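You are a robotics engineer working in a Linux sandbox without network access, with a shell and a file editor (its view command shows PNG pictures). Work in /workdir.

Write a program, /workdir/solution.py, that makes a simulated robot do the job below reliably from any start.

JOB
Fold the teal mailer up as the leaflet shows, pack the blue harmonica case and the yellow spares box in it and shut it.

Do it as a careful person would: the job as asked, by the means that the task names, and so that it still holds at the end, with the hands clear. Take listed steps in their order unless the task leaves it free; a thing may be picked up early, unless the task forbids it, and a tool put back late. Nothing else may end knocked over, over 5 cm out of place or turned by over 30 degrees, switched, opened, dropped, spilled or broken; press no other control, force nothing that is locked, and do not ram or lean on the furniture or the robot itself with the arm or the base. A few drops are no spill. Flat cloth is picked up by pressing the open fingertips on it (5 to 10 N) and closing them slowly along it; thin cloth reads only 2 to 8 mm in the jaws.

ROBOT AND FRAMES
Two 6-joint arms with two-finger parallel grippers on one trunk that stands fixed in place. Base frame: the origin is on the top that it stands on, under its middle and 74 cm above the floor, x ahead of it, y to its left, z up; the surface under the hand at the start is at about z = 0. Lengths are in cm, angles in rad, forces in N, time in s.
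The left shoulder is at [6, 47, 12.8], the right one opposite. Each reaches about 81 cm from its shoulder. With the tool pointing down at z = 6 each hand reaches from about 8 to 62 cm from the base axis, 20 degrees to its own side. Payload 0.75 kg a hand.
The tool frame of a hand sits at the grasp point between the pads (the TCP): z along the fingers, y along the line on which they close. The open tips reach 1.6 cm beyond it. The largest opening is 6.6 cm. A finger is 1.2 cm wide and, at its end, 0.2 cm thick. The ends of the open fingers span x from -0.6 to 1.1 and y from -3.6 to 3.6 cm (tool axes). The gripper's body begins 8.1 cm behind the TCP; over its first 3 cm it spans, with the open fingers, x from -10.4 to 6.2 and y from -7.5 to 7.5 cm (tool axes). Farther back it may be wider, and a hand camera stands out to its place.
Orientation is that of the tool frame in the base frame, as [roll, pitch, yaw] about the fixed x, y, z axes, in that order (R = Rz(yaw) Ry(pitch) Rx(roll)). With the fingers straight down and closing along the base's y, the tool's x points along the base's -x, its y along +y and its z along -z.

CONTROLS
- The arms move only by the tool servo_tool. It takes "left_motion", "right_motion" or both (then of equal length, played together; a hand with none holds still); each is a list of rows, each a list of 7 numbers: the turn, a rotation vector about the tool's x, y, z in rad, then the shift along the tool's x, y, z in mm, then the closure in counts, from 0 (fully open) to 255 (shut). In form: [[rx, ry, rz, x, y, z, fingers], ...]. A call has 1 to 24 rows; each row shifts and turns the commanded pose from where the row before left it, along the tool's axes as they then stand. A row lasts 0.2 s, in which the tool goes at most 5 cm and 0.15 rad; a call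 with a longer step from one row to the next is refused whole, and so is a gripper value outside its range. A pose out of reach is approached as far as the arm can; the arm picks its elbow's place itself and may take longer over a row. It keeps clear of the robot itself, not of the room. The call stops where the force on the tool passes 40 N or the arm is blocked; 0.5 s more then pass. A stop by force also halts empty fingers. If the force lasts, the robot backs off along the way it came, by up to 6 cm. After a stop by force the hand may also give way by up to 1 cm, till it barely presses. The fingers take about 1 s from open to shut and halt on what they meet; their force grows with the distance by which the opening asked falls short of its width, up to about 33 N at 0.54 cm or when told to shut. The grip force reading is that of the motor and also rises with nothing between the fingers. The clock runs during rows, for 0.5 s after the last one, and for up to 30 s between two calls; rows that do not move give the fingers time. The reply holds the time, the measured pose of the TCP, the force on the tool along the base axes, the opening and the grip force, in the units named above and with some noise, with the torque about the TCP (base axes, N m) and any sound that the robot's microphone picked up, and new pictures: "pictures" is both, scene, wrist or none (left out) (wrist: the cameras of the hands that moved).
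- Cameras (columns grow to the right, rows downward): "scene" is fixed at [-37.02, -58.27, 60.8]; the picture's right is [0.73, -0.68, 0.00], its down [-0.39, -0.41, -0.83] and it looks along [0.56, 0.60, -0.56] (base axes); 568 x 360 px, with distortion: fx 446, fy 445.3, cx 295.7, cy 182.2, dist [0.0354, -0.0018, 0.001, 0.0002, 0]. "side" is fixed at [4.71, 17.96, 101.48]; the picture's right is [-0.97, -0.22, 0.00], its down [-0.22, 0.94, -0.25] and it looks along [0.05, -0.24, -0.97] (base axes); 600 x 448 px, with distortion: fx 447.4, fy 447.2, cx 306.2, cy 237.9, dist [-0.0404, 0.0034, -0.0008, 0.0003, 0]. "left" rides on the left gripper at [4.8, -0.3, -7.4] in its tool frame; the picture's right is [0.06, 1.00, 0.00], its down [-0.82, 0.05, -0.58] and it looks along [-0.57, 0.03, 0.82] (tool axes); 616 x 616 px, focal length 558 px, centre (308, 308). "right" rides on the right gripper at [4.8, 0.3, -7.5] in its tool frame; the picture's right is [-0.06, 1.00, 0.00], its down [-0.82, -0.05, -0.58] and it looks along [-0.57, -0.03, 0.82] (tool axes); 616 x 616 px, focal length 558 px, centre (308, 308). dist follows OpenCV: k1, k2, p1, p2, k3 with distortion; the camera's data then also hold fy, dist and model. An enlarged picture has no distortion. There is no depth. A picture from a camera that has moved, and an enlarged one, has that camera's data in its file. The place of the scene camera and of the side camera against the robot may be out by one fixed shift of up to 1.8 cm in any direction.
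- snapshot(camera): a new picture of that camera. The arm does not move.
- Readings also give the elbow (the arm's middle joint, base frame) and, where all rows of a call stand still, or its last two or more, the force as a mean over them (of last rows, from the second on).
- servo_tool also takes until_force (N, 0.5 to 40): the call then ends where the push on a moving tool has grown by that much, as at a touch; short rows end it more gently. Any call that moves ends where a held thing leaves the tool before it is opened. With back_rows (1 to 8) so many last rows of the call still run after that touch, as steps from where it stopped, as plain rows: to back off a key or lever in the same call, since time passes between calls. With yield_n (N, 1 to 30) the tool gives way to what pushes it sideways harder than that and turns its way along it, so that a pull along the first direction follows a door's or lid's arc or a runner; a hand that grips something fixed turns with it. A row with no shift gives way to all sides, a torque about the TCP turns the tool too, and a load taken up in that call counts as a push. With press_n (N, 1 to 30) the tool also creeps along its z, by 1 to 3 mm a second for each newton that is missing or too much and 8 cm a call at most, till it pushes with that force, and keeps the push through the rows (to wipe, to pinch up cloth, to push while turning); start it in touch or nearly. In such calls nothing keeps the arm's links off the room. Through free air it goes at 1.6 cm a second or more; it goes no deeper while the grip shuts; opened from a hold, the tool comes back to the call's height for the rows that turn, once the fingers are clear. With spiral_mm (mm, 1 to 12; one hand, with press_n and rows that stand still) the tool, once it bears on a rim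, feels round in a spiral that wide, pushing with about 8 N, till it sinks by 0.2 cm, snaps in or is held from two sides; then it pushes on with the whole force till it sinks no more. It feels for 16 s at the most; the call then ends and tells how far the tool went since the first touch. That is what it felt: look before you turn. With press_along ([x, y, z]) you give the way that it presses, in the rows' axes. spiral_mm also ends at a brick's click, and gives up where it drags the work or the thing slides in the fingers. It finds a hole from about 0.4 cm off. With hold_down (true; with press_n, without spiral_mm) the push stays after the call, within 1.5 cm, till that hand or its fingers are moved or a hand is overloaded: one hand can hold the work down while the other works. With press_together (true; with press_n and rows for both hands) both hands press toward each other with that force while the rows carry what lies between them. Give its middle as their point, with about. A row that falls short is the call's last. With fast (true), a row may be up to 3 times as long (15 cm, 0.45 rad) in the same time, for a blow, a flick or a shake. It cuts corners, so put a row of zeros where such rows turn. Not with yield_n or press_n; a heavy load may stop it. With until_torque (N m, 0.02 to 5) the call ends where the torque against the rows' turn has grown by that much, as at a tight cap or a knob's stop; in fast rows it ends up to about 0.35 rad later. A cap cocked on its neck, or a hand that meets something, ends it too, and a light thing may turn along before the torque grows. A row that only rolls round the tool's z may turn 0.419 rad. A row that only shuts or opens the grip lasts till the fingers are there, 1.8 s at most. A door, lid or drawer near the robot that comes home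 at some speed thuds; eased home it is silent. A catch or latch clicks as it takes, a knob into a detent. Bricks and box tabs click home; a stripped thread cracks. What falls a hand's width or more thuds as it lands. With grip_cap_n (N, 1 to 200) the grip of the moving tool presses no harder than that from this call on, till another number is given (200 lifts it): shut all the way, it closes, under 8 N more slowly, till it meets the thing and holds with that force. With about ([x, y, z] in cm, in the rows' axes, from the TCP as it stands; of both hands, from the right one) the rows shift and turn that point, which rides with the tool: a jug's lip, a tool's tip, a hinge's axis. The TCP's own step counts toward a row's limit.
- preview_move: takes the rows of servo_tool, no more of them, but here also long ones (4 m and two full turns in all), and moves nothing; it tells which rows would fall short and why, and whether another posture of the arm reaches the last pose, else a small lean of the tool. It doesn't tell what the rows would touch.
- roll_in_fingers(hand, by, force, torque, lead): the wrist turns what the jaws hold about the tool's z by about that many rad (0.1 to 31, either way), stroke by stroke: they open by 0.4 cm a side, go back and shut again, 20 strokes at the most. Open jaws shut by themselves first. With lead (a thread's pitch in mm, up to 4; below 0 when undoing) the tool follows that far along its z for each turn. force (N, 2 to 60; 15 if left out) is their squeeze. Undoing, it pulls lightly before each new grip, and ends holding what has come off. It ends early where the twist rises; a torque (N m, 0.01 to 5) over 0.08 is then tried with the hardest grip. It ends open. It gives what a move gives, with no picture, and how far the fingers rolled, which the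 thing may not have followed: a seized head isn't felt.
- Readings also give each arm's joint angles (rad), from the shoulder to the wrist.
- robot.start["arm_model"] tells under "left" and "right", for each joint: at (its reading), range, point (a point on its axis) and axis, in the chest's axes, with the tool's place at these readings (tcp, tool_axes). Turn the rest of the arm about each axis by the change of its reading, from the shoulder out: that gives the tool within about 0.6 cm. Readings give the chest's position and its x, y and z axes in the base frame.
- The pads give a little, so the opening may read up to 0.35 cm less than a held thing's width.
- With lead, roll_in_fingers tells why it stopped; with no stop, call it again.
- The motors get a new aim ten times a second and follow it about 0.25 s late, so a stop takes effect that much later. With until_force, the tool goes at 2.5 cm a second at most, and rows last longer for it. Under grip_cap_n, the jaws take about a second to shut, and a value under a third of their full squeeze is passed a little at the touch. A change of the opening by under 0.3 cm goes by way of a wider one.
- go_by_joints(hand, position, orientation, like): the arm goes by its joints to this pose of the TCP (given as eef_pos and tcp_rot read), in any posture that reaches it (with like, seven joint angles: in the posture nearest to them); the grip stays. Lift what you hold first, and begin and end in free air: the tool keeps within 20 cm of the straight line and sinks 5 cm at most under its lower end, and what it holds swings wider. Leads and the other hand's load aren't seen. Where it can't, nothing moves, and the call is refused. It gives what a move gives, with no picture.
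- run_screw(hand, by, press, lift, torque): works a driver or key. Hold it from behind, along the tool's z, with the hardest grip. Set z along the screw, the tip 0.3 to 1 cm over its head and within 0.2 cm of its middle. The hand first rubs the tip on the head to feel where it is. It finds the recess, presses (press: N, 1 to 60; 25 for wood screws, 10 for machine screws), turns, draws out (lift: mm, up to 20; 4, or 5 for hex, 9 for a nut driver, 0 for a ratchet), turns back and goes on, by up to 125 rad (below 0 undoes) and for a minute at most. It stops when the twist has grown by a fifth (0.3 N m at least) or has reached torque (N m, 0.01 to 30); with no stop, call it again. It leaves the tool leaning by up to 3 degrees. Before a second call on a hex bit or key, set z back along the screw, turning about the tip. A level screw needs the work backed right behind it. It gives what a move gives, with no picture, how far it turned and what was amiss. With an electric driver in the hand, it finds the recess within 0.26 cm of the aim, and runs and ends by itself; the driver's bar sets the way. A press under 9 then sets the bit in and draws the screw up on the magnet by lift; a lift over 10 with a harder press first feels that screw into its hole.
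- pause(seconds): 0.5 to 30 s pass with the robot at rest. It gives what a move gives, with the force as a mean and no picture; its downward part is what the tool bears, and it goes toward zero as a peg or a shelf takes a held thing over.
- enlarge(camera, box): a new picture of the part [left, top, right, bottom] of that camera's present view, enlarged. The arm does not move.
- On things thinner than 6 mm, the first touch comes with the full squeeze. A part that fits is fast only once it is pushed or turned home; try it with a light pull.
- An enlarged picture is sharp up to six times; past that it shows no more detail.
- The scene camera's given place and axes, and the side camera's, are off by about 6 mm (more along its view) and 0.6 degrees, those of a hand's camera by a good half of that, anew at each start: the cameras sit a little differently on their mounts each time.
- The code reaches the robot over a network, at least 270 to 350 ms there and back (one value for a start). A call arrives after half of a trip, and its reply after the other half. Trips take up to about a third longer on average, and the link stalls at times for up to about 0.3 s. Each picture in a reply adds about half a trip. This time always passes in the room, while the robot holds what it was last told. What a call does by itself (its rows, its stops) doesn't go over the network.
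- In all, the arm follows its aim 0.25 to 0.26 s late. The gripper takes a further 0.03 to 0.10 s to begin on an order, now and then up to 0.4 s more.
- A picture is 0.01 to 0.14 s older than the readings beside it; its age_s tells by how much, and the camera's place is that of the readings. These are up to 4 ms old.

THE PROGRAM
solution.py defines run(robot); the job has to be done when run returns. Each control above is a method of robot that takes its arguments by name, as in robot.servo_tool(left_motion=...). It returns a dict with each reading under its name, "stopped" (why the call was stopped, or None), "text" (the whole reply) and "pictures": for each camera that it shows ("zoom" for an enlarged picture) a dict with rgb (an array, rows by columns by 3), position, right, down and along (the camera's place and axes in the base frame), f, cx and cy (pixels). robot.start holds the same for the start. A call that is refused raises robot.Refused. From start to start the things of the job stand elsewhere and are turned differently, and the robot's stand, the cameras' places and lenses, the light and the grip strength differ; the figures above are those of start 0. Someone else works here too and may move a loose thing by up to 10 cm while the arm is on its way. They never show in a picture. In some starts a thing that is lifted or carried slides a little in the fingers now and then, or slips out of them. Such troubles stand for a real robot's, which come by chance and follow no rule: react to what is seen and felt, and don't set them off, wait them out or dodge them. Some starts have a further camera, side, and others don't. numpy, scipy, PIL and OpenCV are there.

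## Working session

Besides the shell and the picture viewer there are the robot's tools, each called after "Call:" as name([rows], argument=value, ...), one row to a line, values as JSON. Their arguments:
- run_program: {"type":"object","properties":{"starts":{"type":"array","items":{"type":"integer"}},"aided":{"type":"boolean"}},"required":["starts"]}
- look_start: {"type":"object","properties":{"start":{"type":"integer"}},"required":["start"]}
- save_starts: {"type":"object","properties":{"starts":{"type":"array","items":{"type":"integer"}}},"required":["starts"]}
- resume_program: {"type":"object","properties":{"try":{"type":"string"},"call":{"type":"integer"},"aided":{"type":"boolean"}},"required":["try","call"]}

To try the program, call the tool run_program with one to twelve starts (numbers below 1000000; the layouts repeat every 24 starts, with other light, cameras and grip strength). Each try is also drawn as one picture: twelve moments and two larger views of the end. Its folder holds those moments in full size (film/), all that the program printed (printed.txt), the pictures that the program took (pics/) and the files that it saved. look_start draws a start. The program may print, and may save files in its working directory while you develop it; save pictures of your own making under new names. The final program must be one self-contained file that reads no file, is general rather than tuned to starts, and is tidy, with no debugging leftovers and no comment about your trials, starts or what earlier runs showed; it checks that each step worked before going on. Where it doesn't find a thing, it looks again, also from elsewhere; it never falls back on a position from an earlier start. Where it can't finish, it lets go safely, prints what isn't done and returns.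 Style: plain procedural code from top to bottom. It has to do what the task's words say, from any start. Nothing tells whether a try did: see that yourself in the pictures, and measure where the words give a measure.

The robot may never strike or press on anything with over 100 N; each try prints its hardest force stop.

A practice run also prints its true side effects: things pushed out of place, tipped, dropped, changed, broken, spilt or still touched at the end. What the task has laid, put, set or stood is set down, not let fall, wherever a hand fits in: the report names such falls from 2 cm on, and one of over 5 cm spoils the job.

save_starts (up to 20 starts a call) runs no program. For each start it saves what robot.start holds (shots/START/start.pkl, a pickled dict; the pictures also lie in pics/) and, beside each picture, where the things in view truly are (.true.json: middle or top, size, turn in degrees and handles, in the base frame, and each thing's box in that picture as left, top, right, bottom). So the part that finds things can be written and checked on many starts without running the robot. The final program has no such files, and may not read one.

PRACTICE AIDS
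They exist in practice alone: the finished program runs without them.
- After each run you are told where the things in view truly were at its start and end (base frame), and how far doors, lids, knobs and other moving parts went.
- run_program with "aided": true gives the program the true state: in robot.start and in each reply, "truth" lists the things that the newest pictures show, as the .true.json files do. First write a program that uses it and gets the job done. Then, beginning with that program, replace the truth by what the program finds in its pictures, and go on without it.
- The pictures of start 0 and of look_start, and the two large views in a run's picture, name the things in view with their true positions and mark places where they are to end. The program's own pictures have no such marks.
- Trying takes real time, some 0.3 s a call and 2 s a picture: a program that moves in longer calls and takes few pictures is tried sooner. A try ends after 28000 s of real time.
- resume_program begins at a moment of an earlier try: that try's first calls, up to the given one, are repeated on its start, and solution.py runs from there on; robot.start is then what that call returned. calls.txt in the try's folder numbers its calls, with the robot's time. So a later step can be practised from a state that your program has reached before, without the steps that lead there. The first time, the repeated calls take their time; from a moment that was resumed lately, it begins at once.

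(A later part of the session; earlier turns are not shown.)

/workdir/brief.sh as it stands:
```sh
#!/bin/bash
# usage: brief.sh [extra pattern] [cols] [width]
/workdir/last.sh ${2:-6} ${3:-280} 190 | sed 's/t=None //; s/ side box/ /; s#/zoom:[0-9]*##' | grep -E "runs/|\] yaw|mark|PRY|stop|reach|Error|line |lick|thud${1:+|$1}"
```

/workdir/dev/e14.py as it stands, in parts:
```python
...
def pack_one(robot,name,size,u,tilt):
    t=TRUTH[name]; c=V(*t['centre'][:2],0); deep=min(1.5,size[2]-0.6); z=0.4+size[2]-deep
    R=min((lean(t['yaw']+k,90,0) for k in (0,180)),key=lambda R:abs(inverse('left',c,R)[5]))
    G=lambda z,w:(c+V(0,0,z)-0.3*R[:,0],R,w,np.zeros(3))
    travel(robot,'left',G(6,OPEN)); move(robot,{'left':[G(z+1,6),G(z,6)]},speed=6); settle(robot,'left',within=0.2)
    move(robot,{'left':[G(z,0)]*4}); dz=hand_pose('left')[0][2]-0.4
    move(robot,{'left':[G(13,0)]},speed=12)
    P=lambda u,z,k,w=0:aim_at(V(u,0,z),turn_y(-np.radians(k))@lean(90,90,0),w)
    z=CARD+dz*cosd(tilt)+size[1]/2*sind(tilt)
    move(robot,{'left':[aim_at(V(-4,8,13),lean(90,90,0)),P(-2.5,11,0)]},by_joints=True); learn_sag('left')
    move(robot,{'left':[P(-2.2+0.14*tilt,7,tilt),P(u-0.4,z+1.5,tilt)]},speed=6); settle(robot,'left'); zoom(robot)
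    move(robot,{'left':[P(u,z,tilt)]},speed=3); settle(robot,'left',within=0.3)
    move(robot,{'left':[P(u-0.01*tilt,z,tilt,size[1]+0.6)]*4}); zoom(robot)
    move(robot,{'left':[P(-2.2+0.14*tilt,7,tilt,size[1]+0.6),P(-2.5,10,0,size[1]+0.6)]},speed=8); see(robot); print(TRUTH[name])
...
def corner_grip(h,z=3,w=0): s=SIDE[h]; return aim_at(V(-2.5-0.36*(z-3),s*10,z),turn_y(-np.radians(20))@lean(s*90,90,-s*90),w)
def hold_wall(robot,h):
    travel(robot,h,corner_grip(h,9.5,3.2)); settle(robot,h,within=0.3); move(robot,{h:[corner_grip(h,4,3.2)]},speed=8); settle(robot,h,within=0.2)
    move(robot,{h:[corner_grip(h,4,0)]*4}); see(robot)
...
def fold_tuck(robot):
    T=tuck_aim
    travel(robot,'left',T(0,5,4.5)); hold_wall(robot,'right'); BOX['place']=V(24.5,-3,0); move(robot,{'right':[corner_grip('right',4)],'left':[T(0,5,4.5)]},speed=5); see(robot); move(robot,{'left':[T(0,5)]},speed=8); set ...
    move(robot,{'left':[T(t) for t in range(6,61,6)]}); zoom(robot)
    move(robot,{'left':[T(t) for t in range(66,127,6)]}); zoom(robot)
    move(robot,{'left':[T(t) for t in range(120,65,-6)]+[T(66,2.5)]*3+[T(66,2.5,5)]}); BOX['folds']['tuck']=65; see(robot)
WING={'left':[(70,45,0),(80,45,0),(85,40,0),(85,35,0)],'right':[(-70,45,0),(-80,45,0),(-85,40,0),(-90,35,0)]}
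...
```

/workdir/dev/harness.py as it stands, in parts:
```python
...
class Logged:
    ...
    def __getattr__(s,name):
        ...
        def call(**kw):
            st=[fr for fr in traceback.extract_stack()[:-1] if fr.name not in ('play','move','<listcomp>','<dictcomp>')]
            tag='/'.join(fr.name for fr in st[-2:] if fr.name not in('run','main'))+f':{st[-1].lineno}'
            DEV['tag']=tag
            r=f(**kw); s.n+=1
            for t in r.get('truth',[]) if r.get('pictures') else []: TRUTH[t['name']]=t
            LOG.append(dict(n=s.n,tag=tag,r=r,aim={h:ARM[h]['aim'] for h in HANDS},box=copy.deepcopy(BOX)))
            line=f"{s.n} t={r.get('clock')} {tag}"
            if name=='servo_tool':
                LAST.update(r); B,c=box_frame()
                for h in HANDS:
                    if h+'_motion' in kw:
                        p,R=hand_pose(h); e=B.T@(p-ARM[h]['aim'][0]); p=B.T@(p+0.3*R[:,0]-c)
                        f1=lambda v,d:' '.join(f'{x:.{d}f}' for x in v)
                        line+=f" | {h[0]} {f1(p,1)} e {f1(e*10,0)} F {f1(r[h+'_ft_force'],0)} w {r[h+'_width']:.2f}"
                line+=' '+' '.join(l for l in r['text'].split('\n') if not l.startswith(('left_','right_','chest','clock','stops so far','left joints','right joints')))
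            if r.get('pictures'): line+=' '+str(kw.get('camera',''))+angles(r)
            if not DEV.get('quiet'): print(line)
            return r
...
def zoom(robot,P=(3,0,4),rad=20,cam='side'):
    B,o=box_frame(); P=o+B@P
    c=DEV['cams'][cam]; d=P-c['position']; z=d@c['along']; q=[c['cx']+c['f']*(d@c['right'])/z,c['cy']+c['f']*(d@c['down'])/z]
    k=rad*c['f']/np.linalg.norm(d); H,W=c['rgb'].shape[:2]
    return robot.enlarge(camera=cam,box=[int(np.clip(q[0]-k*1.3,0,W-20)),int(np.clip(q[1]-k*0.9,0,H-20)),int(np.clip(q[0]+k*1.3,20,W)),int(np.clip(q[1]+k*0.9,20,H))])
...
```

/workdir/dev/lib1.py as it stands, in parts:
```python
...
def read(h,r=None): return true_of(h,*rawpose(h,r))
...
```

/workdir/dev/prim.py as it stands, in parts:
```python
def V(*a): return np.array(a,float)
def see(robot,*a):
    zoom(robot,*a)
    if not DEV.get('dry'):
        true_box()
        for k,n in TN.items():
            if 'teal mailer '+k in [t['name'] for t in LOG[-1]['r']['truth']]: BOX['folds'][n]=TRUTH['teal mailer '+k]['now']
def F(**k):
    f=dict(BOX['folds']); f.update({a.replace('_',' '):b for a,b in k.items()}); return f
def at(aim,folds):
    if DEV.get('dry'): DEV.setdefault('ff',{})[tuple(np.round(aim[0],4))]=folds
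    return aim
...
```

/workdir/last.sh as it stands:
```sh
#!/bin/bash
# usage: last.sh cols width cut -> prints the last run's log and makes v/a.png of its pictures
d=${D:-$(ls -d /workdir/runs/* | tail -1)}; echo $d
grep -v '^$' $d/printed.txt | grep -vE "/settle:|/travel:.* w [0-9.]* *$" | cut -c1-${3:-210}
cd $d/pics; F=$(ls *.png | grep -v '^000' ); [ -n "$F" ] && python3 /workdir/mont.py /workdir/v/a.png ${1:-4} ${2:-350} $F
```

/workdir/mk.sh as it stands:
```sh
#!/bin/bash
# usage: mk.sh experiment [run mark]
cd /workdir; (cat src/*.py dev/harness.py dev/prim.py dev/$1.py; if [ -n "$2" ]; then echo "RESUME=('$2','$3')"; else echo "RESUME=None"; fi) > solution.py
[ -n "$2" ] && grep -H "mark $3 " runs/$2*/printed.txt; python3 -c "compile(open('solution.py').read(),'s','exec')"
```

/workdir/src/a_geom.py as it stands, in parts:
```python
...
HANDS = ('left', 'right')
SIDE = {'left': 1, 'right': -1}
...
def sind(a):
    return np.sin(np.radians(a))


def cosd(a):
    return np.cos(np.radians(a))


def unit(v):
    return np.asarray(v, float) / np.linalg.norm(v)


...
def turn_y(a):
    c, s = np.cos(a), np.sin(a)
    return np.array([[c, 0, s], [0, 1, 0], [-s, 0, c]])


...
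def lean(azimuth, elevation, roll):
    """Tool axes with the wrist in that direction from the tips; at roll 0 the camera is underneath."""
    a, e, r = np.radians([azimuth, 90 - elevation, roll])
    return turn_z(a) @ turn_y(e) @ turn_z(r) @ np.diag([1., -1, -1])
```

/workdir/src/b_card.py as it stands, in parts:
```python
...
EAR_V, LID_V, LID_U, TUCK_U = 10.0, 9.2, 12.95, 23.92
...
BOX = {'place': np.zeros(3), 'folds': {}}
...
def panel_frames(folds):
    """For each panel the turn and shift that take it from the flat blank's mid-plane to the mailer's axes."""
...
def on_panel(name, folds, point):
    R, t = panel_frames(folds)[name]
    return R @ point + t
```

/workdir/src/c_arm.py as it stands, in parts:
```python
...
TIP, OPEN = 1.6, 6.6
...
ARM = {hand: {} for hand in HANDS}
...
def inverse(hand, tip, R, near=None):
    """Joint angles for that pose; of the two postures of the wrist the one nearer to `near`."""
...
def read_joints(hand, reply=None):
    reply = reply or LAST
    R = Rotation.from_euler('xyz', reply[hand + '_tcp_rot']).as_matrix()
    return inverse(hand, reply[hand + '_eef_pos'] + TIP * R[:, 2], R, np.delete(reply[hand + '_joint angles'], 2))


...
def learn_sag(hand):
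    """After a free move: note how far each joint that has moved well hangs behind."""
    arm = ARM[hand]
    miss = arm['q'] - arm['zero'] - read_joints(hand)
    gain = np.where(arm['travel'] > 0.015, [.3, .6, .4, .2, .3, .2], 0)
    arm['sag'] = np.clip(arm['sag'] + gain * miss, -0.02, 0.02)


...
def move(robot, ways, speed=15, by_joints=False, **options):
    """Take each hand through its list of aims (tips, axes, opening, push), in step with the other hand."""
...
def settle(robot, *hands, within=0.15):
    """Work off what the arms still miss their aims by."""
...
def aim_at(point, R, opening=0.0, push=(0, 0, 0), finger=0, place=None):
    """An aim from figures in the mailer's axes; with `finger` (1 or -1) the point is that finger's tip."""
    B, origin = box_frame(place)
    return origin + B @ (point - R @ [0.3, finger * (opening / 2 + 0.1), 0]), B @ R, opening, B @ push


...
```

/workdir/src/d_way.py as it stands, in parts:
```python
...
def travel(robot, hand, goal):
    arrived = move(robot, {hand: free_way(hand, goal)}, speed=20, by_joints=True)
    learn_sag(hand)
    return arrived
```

View /workdir/v/a.png

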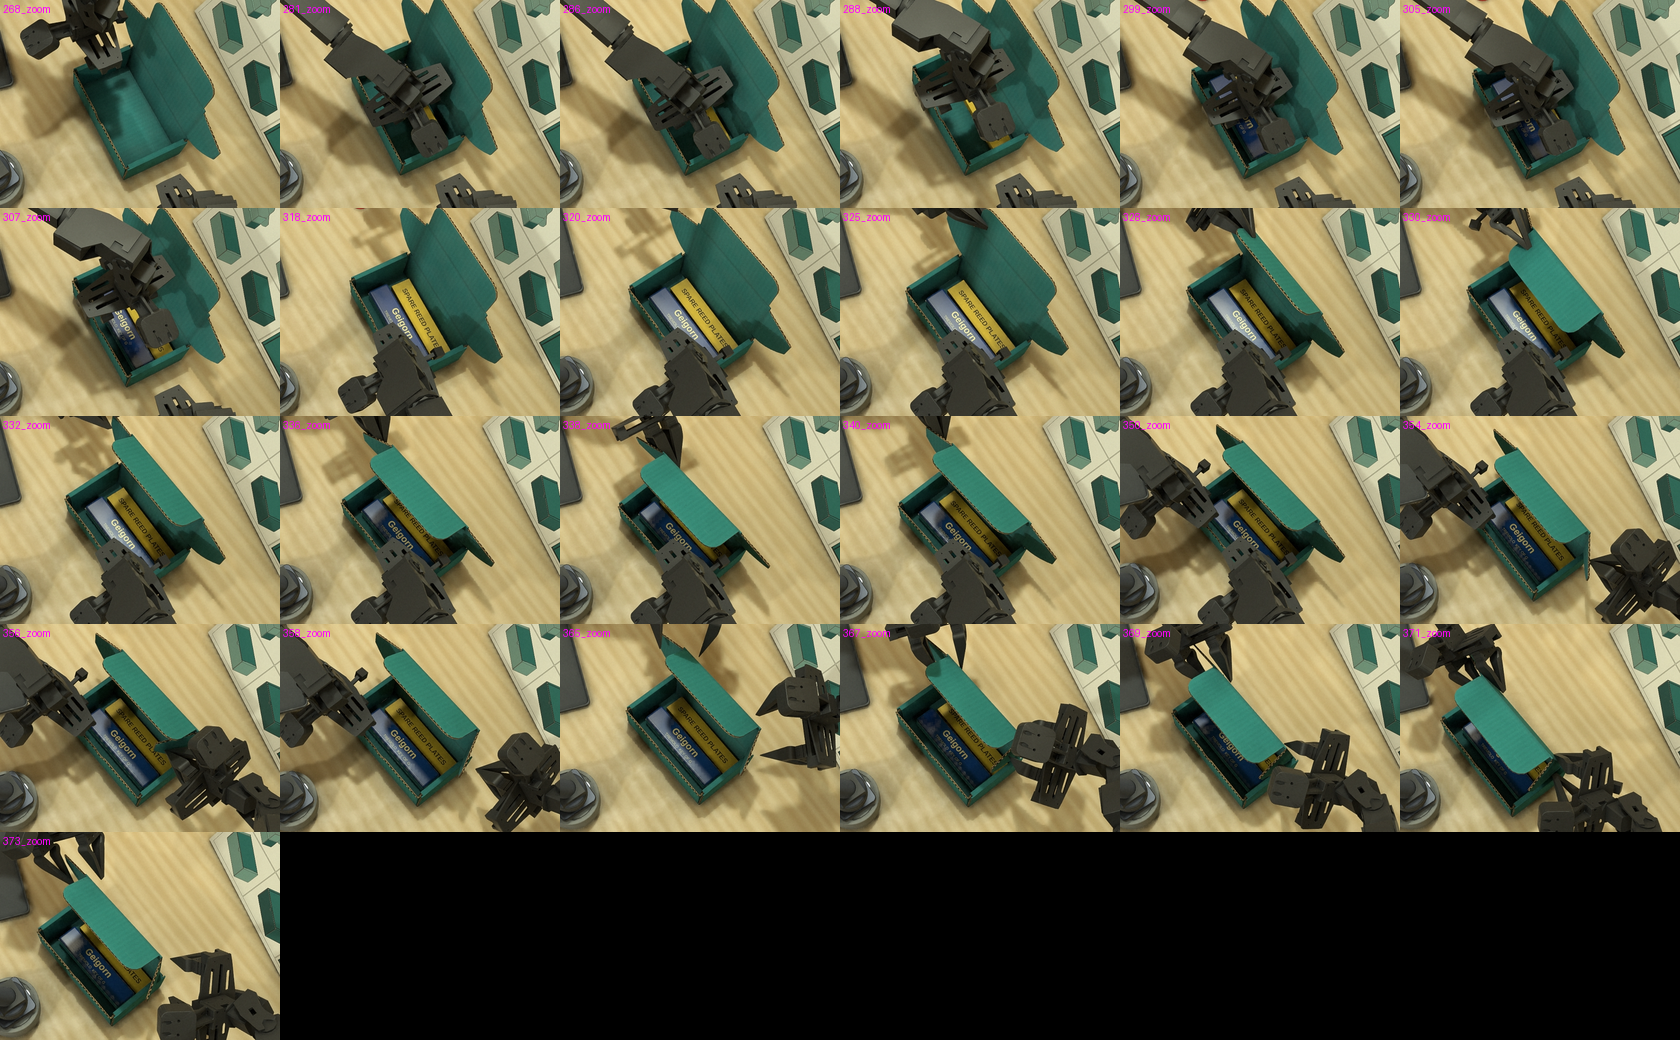

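```bash
cd /workdir && python3 - <<'E'
s=open('dev/harness.py').read()
s=s.replace("box=copy.deepcopy(BOX)))","box=copy.deepcopy(BOX),arm=copy.deepcopy(ARM),kw=kw))")
open('dev/harness.py','w').write(s)
s=open('dev/e14.py').read()
s=s.replace("; learn_sag('left')","").replace("range(66,127,6)","range(66,109,6)").replace("range(120,65,-6)]+[T(66,2.5)]*3+[T(66,2.5,5)]}); BOX['folds']['tuck']=65","range(102,57,-6)]+[T(56,2.5)]*3+[T(56,2.5,5)]}); BOX['folds']['tuck']=55")
s=s[:s.index('WING={')]+'''
def wing_aim(h,e,w=0,out=0):
    s=SIDE[h]; f=F(**{h+' wing':e}); R=panel_frames(f)[h+' wing'][0]@lean(s*38,0,-s*90)
    return at(aim_at(on_panel(h+' wing',f,V(LID_U+6.3,s*(LID_V+4.2),0))-out*R[:,2],R,w),f)
def fold_wing(robot,h):
    W=lambda *a:wing_aim(h,*a)
    travel(robot,h,W(0,5,4.5)); move(robot,{h:[W(0,5)]},speed=8); settle(robot,h,within=0.3); move(robot,{h:[W(0)]*5}); zoom(robot)
    move(robot,{h:[W(e) for e in range(6,115,6)]}); zoom(robot)
    move(robot,{h:[W(e) for e in range(108,59,-6)]+[W(60,2.5)]*3+[W(60,2.5,5)]}); BOX['folds'][h+' wing']=60; see(robot)
def let_wall(robot,h): move(robot,{h:[corner_grip(h,4,3.2)]*3+[corner_grip(h,9.5,3.2)]})
def wings(robot):
    fold_wing(robot,'left'); hold_wall(robot,'left'); let_wall(robot,'right'); fold_wing(robot,'right')
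def straddle(h,lid,e,out=0,up=0):
    s=SIDE[h]; f=F(**{'lid':lid,'left wing':e,'right wing':e,'tuck':62})
    a=on_panel(h+' wing',f,V(LID_U+7.5,s*(LID_V+3.3),-0.2)); b=on_panel('tuck',f,V(TUCK_U+2,s*6.3,-0.2-up))
    b[1]=a[1]-s*2.3
    y=unit(b-a); z=-unit(V(0,s,0)-y*y[1]*s); x=np.cross(y,z); k=np.sign(x[0])*SFLIP
    return at(aim_at(a-out*z,np.c_[k*x,k*y,z],min(OPEN,np.linalg.norm(b-a)-0.2),finger=-k),f)
SFLIP=-1
def wings_in(robot):
    let_wall(robot,'left'); L=BOX['folds'].get('lid',0)
    for h in HANDS: travel(robot,h,straddle(h,L,55,2.5,1.5))
    settle(robot,*HANDS,within=0.3); zoom(robot)
    for way in ([(L,e,0,1.5) for e in (55,70,85,100)],[(l,102) for l in range(int(L),27,4)],[(l,102) for l in range(30,43,4)],[(l,98) for l in range(46,55,4)]):
        move(robot,{h:[straddle(h,*a) for a in way] for h in HANDS},speed=3); zoom(robot)
    move(robot,{h:[straddle(h,48,88,0,1.5),straddle(h,40,88,4,1.5)] for h in HANDS},speed=5); BOX['folds'].update({'lid':40,'left wing':88,'right wing':88}); see(robot)
STEPS=[setup,back_up,carry,front_lift,front_up,left_ears,raise_side,nudge,roll1,roll2,to_left,right_ears,right_raise,right_roll,pack,fold_tuck,wings,wings_in]
'''
open('dev/e15.py','w').write(s)
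E
./mk.sh e15; python3 dry.py 9 -v | sed -n '/mark fold_tuck/,$p'
```

```text
=== mark fold_tuck at call 229
t=398 fold_wing/travel:415 lq[ 37 -2 110 39 57 111] 
t=399 wings/fold_wing:716 lq[ 41 3 111 41 50 110] 
t=401 wings/fold_wing:716 lq[ 41 3 111 41 50 110] 
t=406 wings/fold_wing:717 lq[ 78 28 71 -33 90 -76] l limit 0.03 q6@6/19; l -jump -5.98 @6/19; l card 0.06 rail-tuck@19/19
t=409 wings/fold_wing:718 lq[ 74 -7 111 -29 52 -122] l card 0.16 rail-tuck@1/14
t=412 hold_wall/travel:415 lq[ 81 13 99 -22 67 -90] 
t=414 wings/hold_wall:698 lq[ 79 18 103 -23 58 -89] 
t=415 wings/hold_wall:699 lq[ 79 18 103 -23 58 -89] 
t=417 wings/let_wall:719 rq[ 80 3 113 -22 63 -90] 
t=423 fold_wing/travel:415 rq[ 28 -8 116 40 62 103] 
t=428 fold_wing/travel:415  
t=429 wings/fold_wing:716 rq[ 33 -4 118 43 54 102] 
t=431 wings/fold_wing:716 rq[ 33 -4 118 43 54 102] 
t=436 wings/fold_wing:717 rq[ 76 17 89 -34 84 -74] r limit 0.01 q6@6/19; r -jump -5.97 @7/19; r card 0.06 rail-tuck@19/19
t=440 wings/fold_wing:718 rq[ 71 -17 122 -27 50 -126] r card 0.16 rail-tuck@1/14
=== mark wings at call 251
t=442 wings_in/let_wall:719 lq[ 81 13 99 -22 67 -90] 
t=447 wings_in/travel:415 lq[ 33 2 122 87 58 -8] 
t=451 wings_in/travel:415  
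t=456 wings_in/travel:415 rq[ 23 -3 128 82 66 -10] 
t=460 wings_in/travel:415  
t=463 wings_in:734 lq[ 40 8 117 92 55 -4] rq[ 31 2 125 88 62 -6] 
t=467 wings_in:734 lq[ 50 -1 127 97 35 -29] rq[ 41 -8 136 92 42 -30] 
t=470 wings_in:734 lq[ 59 -2 135 128 27 -72] rq[ 50 -10 145 119 32 -67] 
t=472 wings_in:734 lq[ 64 0 140 156 30 -107] rq[ 56 -9 150 145 34 -100] r -elbow -2.62 @6/6
t=474 wings_in:735 lq[ 50 -10 142 117 38 -61] rq[ 38 -18 150 105 46 -56] r -elbow -2.62 @5/7
=== mark wings_in at call 267
```

```bash
cd /workdir && sed -i "s#lean(s\*38,0,-s\*90)#lean(s*52,0,s*90)#; s#z=-unit(V(0,s,0)-y\*y\[1\]\*s)#g=V(0,s,lid/130); z=-unit(g-y*(y@g))#; s#range(6,115,6)#range(6,109,6)#; s#range(108,59,-6)#range(102,59,-6)#" dev/e15.py && ./mk.sh e15; python3 dry.py 9 -v | sed -n '/mark fold_tuck/,$p' | grep -v hold_wall
```

```text
=== mark fold_tuck at call 229
t=399 fold_wing/travel:415 lq[ 32 -4 120 61 52 -91] 
t=400 fold_wing/travel:415  
t=401 wings/fold_wing:716 lq[ 37 2 119 65 46 -94] 
t=403 wings/fold_wing:716 lq[ 37 2 119 65 46 -94] 
t=408 wings/fold_wing:717 lq[ 83 27 79 -47 88 108] l q5 0.18 @6/18; l -jump -0.92 @6/18
t=411 wings/fold_wing:718 lq[ 81 -9 122 -53 45 84] 
t=424 wings/let_wall:719 rq[ 80 3 113 -22 63 -90] 
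t=429 fold_wing/travel:415 rq[ 21 -9 125 60 60 -97] 
t=431 wings/fold_wing:716 rq[ 28 -4 126 64 53 -100] 
t=432 wings/fold_wing:716 rq[ 28 -4 126 64 53 -100] 
t=437 wings/fold_wing:717 rq[ 82 16 96 -48 83 112] r q5 0.19 @6/18; r -jump -0.92 @7/18
t=440 wings/fold_wing:718 rq[ 78 -21 133 -52 43 81] 
=== mark wings at call 252
t=442 wings_in/let_wall:719 lq[ 81 13 99 -22 67 -90] 
t=448 wings_in/travel:415 lq[ 33 2 122 87 58 -8] 
t=451 wings_in/travel:415  
t=457 wings_in/travel:415 rq[ 23 -3 128 82 66 -10] 
t=460 wings_in:734 lq[ 40 8 117 92 55 -4] rq[ 31 2 125 88 62 -6] 
t=463 wings_in:734 lq[ 50 0 127 97 36 -29] rq[ 41 -8 135 92 43 -30] 
t=466 wings_in:734 lq[ 55 -1 132 110 31 -56] rq[ 47 -9 141 103 37 -55] 
t=468 wings_in:734 lq[ 57 0 134 115 29 -72] rq[ 49 -8 144 108 35 -70] 
t=470 wings_in:735 lq[ 47 -8 139 107 42 -54] rq[ 35 -15 147 97 50 -51] r -elbow -2.56 @7/7
=== mark wings_in at call 267
```

```bash
cd /workdir && sed -i "s#lean(s\*52,0,s\*90)#lean(s*np.interp(e,[50,105],[34,42]),0,s*90)#; s#V(LID_U+6.3,s\*(LID_V+4.2),0)#V(LID_U+5.9,s*(LID_V+4.6),0)#; s#range(6,109,6)\]}); zoom(robot)\$#range(5,106,5)]}); zoom(robot)#" dev/e15.py && ./mk.sh e15; python3 dry.py 9 -v | sed -n '/mark fold_tuck/,$p' | grep fold_wing:; ./mk.sh e15 040 pack
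```

```text
t=400 wings/fold_wing:716 lq[ 43 4 108 35 52 -64] 
t=402 wings/fold_wing:716 lq[ 43 4 108 35 52 -64] 
t=407 wings/fold_wing:717 lq[ 80 23 81 -38 83 102] 
t=411 wings/fold_wing:718 lq[ 73 -5 109 -25 54 54] 
t=428 wings/fold_wing:716 rq[ 35 -3 116 37 55 -72] 
t=429 wings/fold_wing:716 rq[ 35 -3 116 37 55 -72] 
t=435 wings/fold_wing:717 rq[ 79 12 97 -39 78 104] 
t=438 wings/fold_wing:718 rq[ 69 -16 119 -23 52 50] 
runs/040_start9/printed.txt:=== mark pack at call 255
```

Call:
resume_program(try="040_start9", call=255, aided=true)

```text
start 9: the program ran to its end; ended at 638 s after 72 calls; force stops 0; side effects: none; picture: runs/041_start9/film.png
truly, at the start (base frame, cm): teal mailer middle [12.3, -14.1, 0.2], turned -93.0 degrees; blue harmonica case middle [12.8, 26.3, 1.8], turned -109.0 degrees; teal mailer inside top [12.7, -14.2, 0.3], turned -93.0 degrees; yellow spares box middle [6.0, 28.7, 1.3], turned -109.0 degrees; teal mailer left lid wing middle [31.2, -3.1, 0.2], turned to 0.0 degrees (shut 90.0, open 0.0); teal mailer lid middle [30.7, -15.0, 0.2], turned to -0.0 degrees (shut 90.0, open 0.0); teal mailer tuck flap middle [39.5, -15.5, 0.2], turned to -0.0 degrees (shut 90.0, open 0.0); teal mailer left back ear middle [22.0, -2.1, 0.2], turned to 0.0 degrees (shut 90.0, open 0.0); mailer leaflet middle [55.9, -16.1, 13.3], turned -106.0 degrees; teal mailer back wall middle [21.6, -14.6, 0.2], turned to -0.0 degrees (shut 90.0, open 0.0); teal mailer right lid wing middle [30.1, -26.9, 0.2], turned to 0.0 degrees (shut 90.0, open 0.0); teal mailer left outer wall middle [13.0, -0.2, 0.2], turned to -0.0 degrees (shut 90.0, open 0.0); teal mailer right back ear middle [20.8, -27.1, 0.2], turned to 0.0 degrees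 (shut 90.0, open 0.0); teal mailer left wall top middle [13.2, 3.8, 0.2], turned to 0.0 degrees (shut 90.0, open 0.0); teal mailer left inner wall middle [13.4, 7.7, 0.2], turned to 0.0 degrees (shut 90.0, open 0.0); red patch lead middle [41.2, 24.2, 0.3]
truly, at the end (base frame, cm): teal mailer middle [24.2, -3.3, 0.2], turned -88.0 degrees; blue harmonica case middle [22.9, -3.7, 1.7], turned -88.0 degrees; teal mailer inside top [24.6, -3.3, 0.3], turned -88.0 degrees; yellow spares box middle [27.3, -4.1, 1.2], turned -89.0 degrees; teal mailer right lid wing middle [25.9, -12.9, 11.8], turned to 81.0 degrees (shut 90.0, open 0.0); teal mailer left lid wing middle [25.2, 6.4, 11.8], turned to 81.3 degrees (shut 90.0, open 0.0); teal mailer right wall top middle [24.5, -13.3, 7.5], turned to 80.8 degrees (shut 90.0, open 0.0); teal mailer left wall top middle [23.8, 6.7, 7.5], turned to 83.5 degrees (shut 90.0, open 0.0); teal mailer right outer wall middle [24.5, -13.6, 3.8], turned to 89.7 degrees (shut 90.0, open 0.0); teal mailer right inner wall middle [24.5, -12.9, 4.0], turned to 98.5 degrees (shut 90.0, open 0.0); teal mailer right front ear middle [21.0, -13.4, 3.9], turned to 89.5 degrees (shut 90.0, open 0.0); teal mailer tuck flap middle [23.2, -3.3, 18.9], turned to 53.0 degrees (shut 90.0, open 0.0); teal mailer left outer wall middle [23.8, 7.1, 3.8], turned to 89.6 degrees (shut 90.0, open 0.0); teal mailer left inner wall middle [23.8, 6.4, 3.9], turned to 95.9 degrees (shut 90.0, open 0.0); teal mailer left front ear middle [20.3, 6.6, 3.9], turned to 89.5 degrees (shut 90.0, open 0.0); teal mailer lid middle [28.1, -3.1, 12.7], turned to 19.0 degrees (shut 90.0, open 0.0)
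truly, parts that move: teal mailer left lid wing turns from 90 (shut) to 0 (open) degrees: 0 at the start, -4.9 to 110.1 on the way, 81.3 at the end; teal mailer lid turns from 90 (shut) to 0 (open) degrees: -0 at the start, -2.9 to 42.3 on the way, 19 at the end; teal mailer tuck flap turns from 90 (shut) to 0 (open) degrees: -0 at the start, -1.5 to 101.6 on the way, 53 at the end; teal mailer left back ear turns from 90 (shut) to 0 (open) degrees: 0 at the start, 0 to 89.9 on the way, 89.5 at the end; teal mailer back wall turns from 90 (shut) to 0 (open) degrees: -0 at the start, -0 to 85.6 on the way, 84.8 at the end; teal mailer right lid wing turns from 90 (shut) to 0 (open) degrees: 0 at the start, -0.4 to 106.7 on the way, 81 at the end; teal mailer left outer wall turns from 90 (shut) to 0 (open) degrees: -0 at the start, -0 to 90.3 on the way, 89.6 at the end; teal mailer right back ear turns from 90 (shut) to 0 (open) degrees: 0 at the start, 0 to 90 on the way, 89.5 at the end
```

```bash
cd /workdir && ./brief.sh "wings_in|fold_wing:717" | sed -E 's/[LR](BE|FE|IW|OW|WT)=[0-9]+ ?//g'
```

```text
/workdir/runs/041_start9
266 see [27.0, -3.5, 0.2] yaw-9 BW=85 FW=85 
268 see [24.7, -3.0, 0.3] yaw0 tilt1 BW=85 FW=85 
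274 fold_tuck [24.6, -3.0, 0.3] yaw0 tilt1 BW=85 FW=85 TF=-2
276 fold_tuck [24.8, -3.1, 0.3] yaw-1 tilt1 BW=85 FW=85 L=2 TF=49
278 fold_tuck [24.9, -3.1, 0.4] yaw-1 tilt2 BW=85 FW=84 LLW=-5 TF=102
280 see [24.8, -3.1, 0.3] yaw-1 tilt1 BW=85 FW=84 TF=53
=== mark fold_tuck at call 280
286 fold_wing [24.6, -3.1, 0.3] yaw0 tilt1 BW=85 FW=84 LLW=-2 
287 t=557.1 wings/fold_wing:717 | l 2.2 7.7 14.8 e -2 -3 12 F -3 20 -7 w 0.25 
288 fold_wing [24.8, -2.9, 1.1] yaw0 tilt4 FW=84 LLW=104 TF=53
290 see [24.5, -3.1, 0.4] yaw1 tilt1 BW=85 FW=84 LLW=54 TF=53
301 see [24.4, -3.3, 0.4] yaw1 tilt1 BW=85 FW=84 LLW=54 
306 fold_wing [24.4, -3.2, 0.2] yaw1 BW=85 FW=84 LLW=54 
307 t=597.4 wings/fold_wing:717 | r 2.3 -7.8 13.8 e -2 3 0 F -3 -14 -4 w 0.20 
308 fold_wing [24.6, -3.3, 0.6] yaw2 tilt2 FW=84 LLW=54 L=5 RLW=105 TF=53
310 see [24.3, -3.2, 0.2] yaw1 BW=85 FW=84 LLW=54 RLW=54 TF=53
=== mark wings at call 310
311 t=604.1 wings_in/let_wall:719 | l -4.9 9.7 10.7 e -0 -3 12 F 0 1 -9 w 3.19 
317 wings_in [24.2, -3.3, 0.2] yaw2 LLW=54 RLW=54 TF=53
318 t=624.9 wings_in:734 | l 5.2 7.7 18.9 e -1 0 8 F -7 12 -2 w 6.41 | r 5.3 -7.8 18.0 e -0 -1 -1 F -9 -11 0 w 6.33 
319 wings_in [24.1, -3.3, 0.2] yaw2 BW=85 LLW=105 RLW=103 TF=53
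320 t=629.1 wings_in:734 | l 0.9 7.5 17.7 e -0 -1 17 F 10 -7 -0 w 5.21 | r 1.1 -7.6 16.7 e 2 -0 7 F 13 3 0 w 5.15 
321 wings_in [24.2, -3.3, 0.2] yaw1 LLW=106 L=14 RLW=106 TF=63
322 t=632.4 wings_in:734 | l -1.6 7.3 15.5 e -1 -3 17 F 2 1 6 w 5.21 | r -1.5 -7.6 14.6 e -0 -0 9 F 8 3 2 w 5.18 
323 wings_in [24.2, -3.3, 0.2] yaw1 LLW=110 L=29 RLW=106 TF=70
324 t=634.9 wings_in:734 | l -2.7 7.5 13.3 e -0 -3 13 F 4 1 4 w 5.21 | r -2.9 -7.6 12.5 e -3 2 6 F -1 -4 10 w 5.21 
325 wings_in [24.3, -3.2, 0.2] yaw1 LLW=106 L=42 RLW=103 TF=76
326 t=637.7 wings_in:735 | l -1.6 11.9 17.6 e -1 -2 14 F 7 -12 -3 w 6.50 | r -1.7 -12.2 16.2 e -3 -1 1 F 9 9 -5 w 6.52 
327 see [24.2, -3.3, 0.2] yaw2 LLW=81 L=19 RLW=81 TF=53
=== mark wings_in at call 327
```

View /workdir/v/a.png

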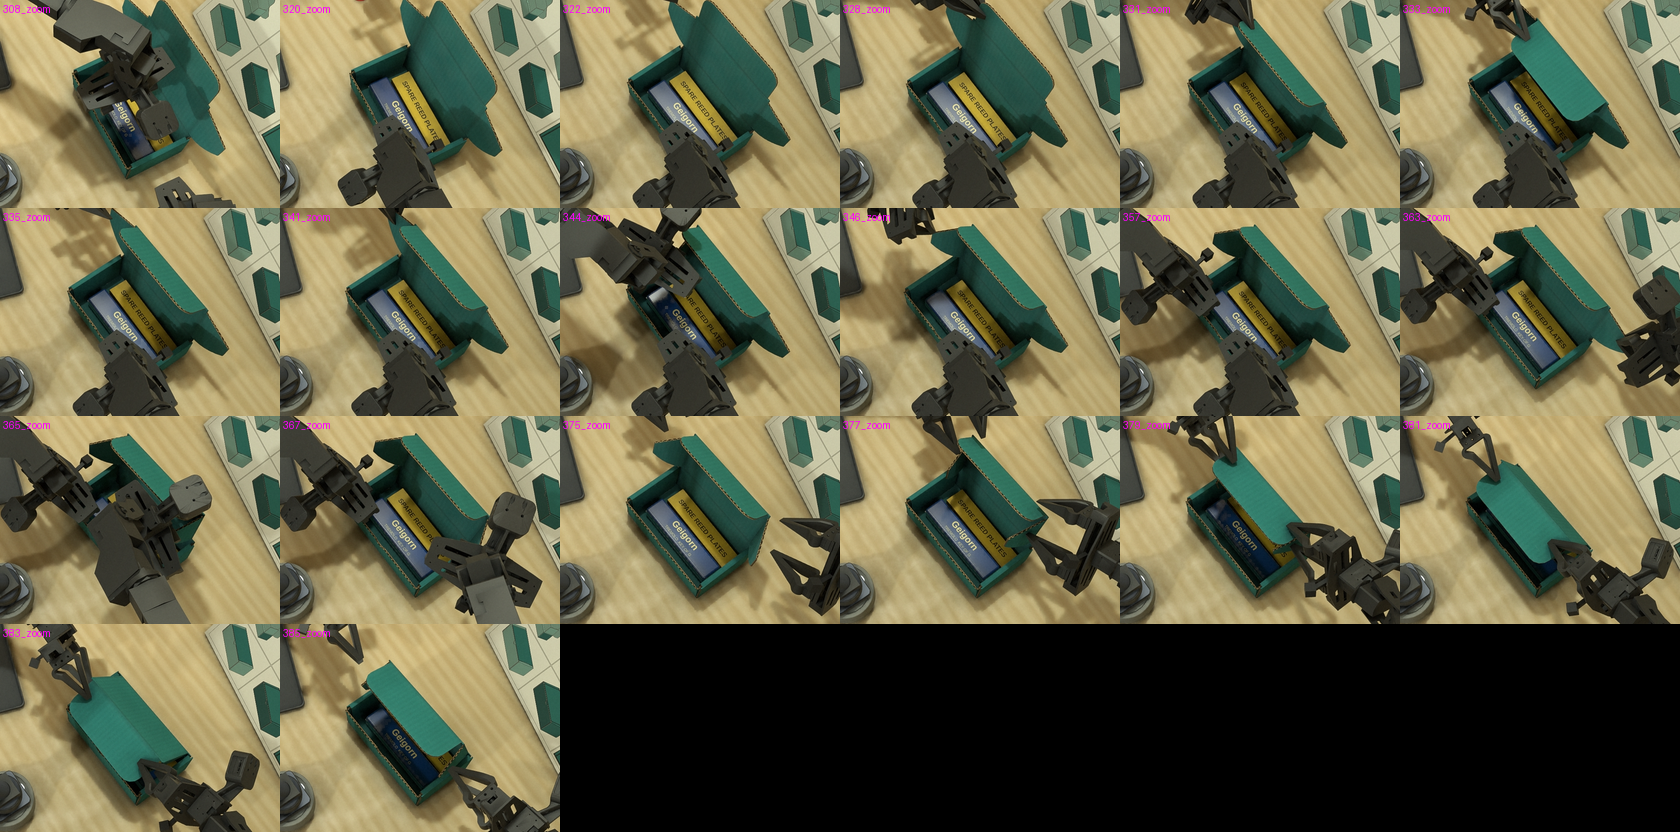

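```bash
cd /workdir && python3 - <<'E'
s=open('dev/e15.py').read()
s=s.replace("'tuck':62}","'tuck':55+0.5*lid}").replace("V(LID_U+7.5,s*(LID_V+3.3),-0.2)","V(LID_U+7.6,s*(LID_V+3.0),-0.2)").replace("V(TUCK_U+2,s*6.3","V(TUCK_U+2.5,s*6.3")
s=s.replace("[(l,98) for l in range(46,55,4)]","[(l,98) for l in range(46,59,4)]")
s=s.replace("[straddle(h,48,88,0,1.5),straddle(h,40,88,4,1.5)]","[straddle(h,56,72),straddle(h,45,72,0,1.5),straddle(h,40,72,4,1.5)]")
s=s[:s.index('STEPS=')]+'''
def tuck_in(robot):
    K=lambda u,z:aim_at(V(u,0,z),turn_y(np.radians(20))@lean(-90,90,90),OPEN)
    travel(robot,'right',K(8.5,6)); settle(robot,'right',within=0.3); move(robot,{'right':[K(6.6,6)]},speed=3); see(robot)
    L=BOX['folds']['lid']+BOX['folds']['back']-90
    Q=lambda psi,r:at(aim_at(V(5.9-r*sind(psi),0,7.45+r*cosd(psi)),lean(145,45,30)),F(lid=max(L,psi-20),tuck=np.interp(r,[10.8,14],[105,55])))
    travel(robot,'left',Q(L+14,16)); settle(robot,'left',within=0.3); zoom(robot)
    move(robot,{'left':[Q(L+14,13.8),Q(max(L+20,60),10.8)]},speed=3); zoom(robot)
    move(robot,{'left':[Q(a,10.8) for a in (65,70,75)]},speed=3); zoom(robot)
    move(robot,{'left':[Q(a,10.8) for a in (80,85,90)]},speed=3); zoom(robot)
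    move(robot,{'left':[Q(84,12.5),Q(72,13.5),Q(55,12)]},speed=5); zoom(robot)
    P=lambda z,f=0:at(aim_at(V(-3.3,0,z),lean(120,60,30),0,V(0,0,-f)),F(lid=90,tuck=90))
    move(robot,{'left':[P(13),P(7.5)]},speed=4); zoom(robot);  move(robot,{'left':[P(7.2,8)]}); robot.pause(seconds=3); zoom(robot)
    move(robot,{'left':[P(14)],'right':[K(8.5,14)]},speed=6); see(robot); robot.pause(seconds=10); see(robot)
STEPS=[setup,back_up,carry,front_lift,front_up,left_ears,raise_side,nudge,roll1,roll2,to_left,right_ears,right_raise,right_roll,pack,fold_tuck,wings,wings_in,tuck_in]
'''
open('dev/e15.py','w').write(s)
E
./mk.sh e15; python3 dry.py 9 -v | sed -n '/mark wings /,$p'
cat > /tmp/s.py <<'E'
from dry import *
for e in pickle.load(open('runs/041_start9/log.pkl','rb')):
    if 'kw' in e and 'left_motion' in e['kw']:
        a=e['arm']['left']; qc=inverse('left',*a['sent']); qm=read_joints('left',e['r'])
        print(e['n'],e['tag'][-14:],(1000*(qm-qc)).round().astype(int),a['lag'].round().astype(int),(1000*a['sag']).round().astype(int),np.degrees(qm[1:3]).round())
E
python3 - < /tmp/s.py
```

```text
=== mark wings at call 250
t=440 wings_in/let_wall:719 lq[ 81 13 99 -22 67 -90] 
t=446 wings_in/travel:415 lq[ 34 1 123 88 57 -12] 
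t=449 wings_in/travel:415  
t=453 wings_in/travel:415 rq[ 24 -4 129 83 65 -14] 
t=457 wings_in:734 lq[ 40 7 118 92 53 -8] rq[ 31 1 125 89 60 -10] 
t=460 wings_in:734 lq[ 52 -2 128 97 31 -37] rq[ 43 -10 136 93 38 -37] 
t=463 wings_in:734 lq[ 58 -3 132 108 23 -61] rq[ 50 -11 141 101 29 -60] 
t=465 wings_in:734 lq[ 63 -2 133 115 16 -80] rq[ 56 -11 143 108 21 -77] 
t=468 wings_in:735 lq[ 48 -11 140 104 36 -62] rq[ 36 -20 148 94 46 -58] r -elbow -2.57 @10/10
=== mark wings_in at call 265
t=474 tuck_in/travel:415 rq[ 52 46 49 16 97 -128] 
t=476 tuck_in/travel:415  
t=478 tuck_in:739 rq[ 54 43 55 16 94 -127] 
t=484 tuck_in/travel:415 lq[ 90 12 93 -45 55 105] 
t=487 tuck_in:743 lq[ 86 15 98 -49 47 110] 
t=489 tuck_in:744 lq[ 88 17 100 -53 45 116] 
t=491 tuck_in:745 lq[ 88 20 102 -57 43 122] l card 0.52 rail-tuck@1/6; arms 2.70 block@6/6
t=494 tuck_in:746 lq[ 87 14 96 -48 49 108] 
t=497 tuck_in:748 lq[ 76 18 98 -14 36 55] arms 0.22 block@12/12
t=498 tuck_in:748 lq[ 76 18 98 -14 35 56] arms 0.14 block@1/1
t=501 tuck_in:749 lq[ 76 14 91 -11 47 52] rq[ 52 48 31 17 113 -123] l card 0.02 rail-tuck@3/7; arms 0.11 block@4/7
=== mark tuck_in at call 288
256 uck/travel:415 [  25   -4 -303 -659  327 -596] [ 1 -1  1  1 -1  1] [-18  20   4   5  13 -11] [17. 95.]
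257 uck/travel:415 [ 10  -4 -14  35  50 -10] [ 1 -1  1  1 -1  1] [-18  20   4   5  13 -11] [ 17. 112.]
267 fold_tuck:706 [  9 -11 -10  27  51   8] [ 1 -1  1  1 -1 -1] [-17  20   5  -4  -5  -8] [  6. 128.]
269 fold_tuck:706 [ 13 -51  11  35  39  -2] [ 1  1 -1  1 -1 -1] [-17  20   5  -4  -5  -8] [ 10. 122.]
270 uck/settle:301 [ 14 -45   5  36  43  -7] [ 1  1 -1 -1 -1  1] [-17  20   5  -4  -5  -8] [ 11. 121.]
271 uck/settle:301 [ 16 -17  -7  36  33  -6] [ 1 -1  1 -1 -1  1] [-17  20   5  -4  -5  -8] [ 10. 122.]
272 uck/settle:301 [ 18 -47   4  32  30  -2] [-1  1 -1 -1  1  1] [-17  20   5  -4  -5  -8] [ 10. 122.]
273 fold_tuck:706 [ 16 -44   2  31  33   0] [-1  1 -1 -1  1  1] [-17  20   5  -4  -5  -8] [ 10. 122.]
275 fold_tuck:707 [ 19 -46  -7  21  35  27] [ 1  1  1  1  1 -1] [-17  20   5  -4  -5  -8] [  9. 127.]
277 fold_tuck:708 [ 25 -41 -13  12  28  32] [ 0  1  1  1  1 -1] [-17  20   5  -4  -5  -8] [ 12. 128.]
279 fold_tuck:709 [ 26 -17 -10  45  26   2] [-1 -1  1 -1  1  1] [-17  20   5  -4  -5  -8] [  4. 133.]
281 ing/travel:415 [ -2 -53  16  58   9 -41] [-1  1 -1  1 -1 -1] [-17  20   5  -4  -5  -8] [ -0. 105.]
282 /fold_wing:716 [ -4 -52  -8  56  15 -40] [ 1  1  1  1 -1 -1] [-10  20  -1 -15  -5   3] [  4. 106.]
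283 ing/settle:301 [ -2 -53  -1  65   5 -50] [ 1  1  1 -1 -1  1] [-10  20  -1 -15  -5   3] [  5. 106.]
284 ing/settle:301 [  2 -53  14  59  -6 -48] [ 1  1 -1 -1  1  1] [-10  20  -1 -15  -5   3] [  5. 106.]
285 /fold_wing:716 [  4 -52   9  54  -1 -41] [ 1  1 -1 -1  1  1] [-10  20  -1 -15  -5   3] [  5. 106.]
287 /fold_wing:717 [ 18 -58   5   7  -3  -5] [ 1  1 -1 -1  1  1] [-10  20  -1 -15  -5   3] [21. 81.]
289 /fold_wing:718 [ 12 -34  10  -3 -25  10] [ 1 -1 -1  1  1 -1] [-10  20  -1 -15  -5   3] [ -7. 108.]
291 all/travel:415 [ 16 -96  21 -22 -23 240] [ 1  1 -1  1  1 -1] [-10  20  -1 -15  -5   3] [ 9. 99.]
292 all/travel:415 [ 19 -65   8 -20 -16  25] [ 1  1 -1  1  1 -1] [-10  20  -1 -15  -5   3] [11. 99.]
293 all/settle:301 [ 26 -58  -1 -21 -11  26] [-1  1 -1  1  1 -1] [-14  20  -1  -9   0  -2] [13. 98.]
294 all/settle:301 [ 25 -29 -12 -18  -6  20] [-1 -1  1  1 -1 -1] [-14  20  -1  -9   0  -2] [11. 98.]
295 all/settle:301 [ 22 -63  -6 -12 -16  14] [-1  1  1 -1  1  1] [-14  20  -1  -9   0  -2] [11. 99.]
296 /hold_wall:698 [ 23 -63 -19  -5   4   7] [-1  1  1 -1 -1  1] [-14  20  -1  -9   0  -2] [ 16. 102.]
297 all/settle:301 [ 23 -64 -10 -14  -8  17] [-1  1  1  1 -1 -1] [-14  20  -1  -9   0  -2] [ 18. 103.]
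298 all/settle:301 [ 23 -60  -2 -18  -8  17] [-1  1 -1  1  1 -1] [-14  20  -1  -9   0  -2] [ 18. 102.]
299 all/settle:301 [ 22 -25 -17 -15  -7  16] [-1 -1  1  1  1 -1] [-14  20  -1  -9   0  -2] [ 17. 102.]
300 /hold_wall:699 [ 20 -27 -12 -16   2  17] [-1 -1  1  1  1 -1] [-14  20  -1  -9   0  -2] [ 16. 102.]
311 n/let_wall:719 [ 18 -36  17 -21 -24  23] [ 1 -1 -1  1  1 -1] [-14  20  -1  -9   0  -2] [11. 99.]
312 _in/travel:415 [  89   56 -484 -774  427 -764] [ 1 -1  1  1 -1  1] [-14  20  -1  -9   0  -2] [ 5. 95.]
313 _in/travel:415 [  2 -20   0  45  41 -29] [ 1 -1  1  1 -1  1] [-14  20  -1  -9   0  -2] [  1. 123.]
315 _in/settle:301 [  0 -48  14  54  48 -32] [ 1  1 -1 -1 -1  1] [-14  20  -3 -17 -11   4] [  1. 123.]
316 _in/settle:301 [  4 -47  13  57  37 -30] [ 1  1 -1 -1 -1  1] [-14  20  -3 -17 -11   4] [  1. 123.]
318 wings_in:734 [  2 -52  15  38  32 -27] [ 1  1 -1  1 -1  1] [-14  20  -3 -17 -11   4] [  7. 118.]
320 wings_in:734 [  6 -27  -4  51  36 -38] [ 1 -1  1  1 -1 -1] [-14  20  -3 -17 -11   4] [ -2. 127.]
322 wings_in:734 [ 16 -62 -10  34  20 -13] [ 1  1  1  1 -1 -1] [-14  20  -3 -17 -11   4] [ -3. 132.]
324 wings_in:734 [ 16 -56  -6  52  24 -37] [ 1  1  1  1 -1 -1] [-14  20  -3 -17 -11   4] [ -2. 135.]
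326 wings_in:735 [ 19 -24  -4  57  23 -36] [-1 -1  1 -1  1  1] [-14  20  -3 -17 -11   4] [-10. 140.]
```

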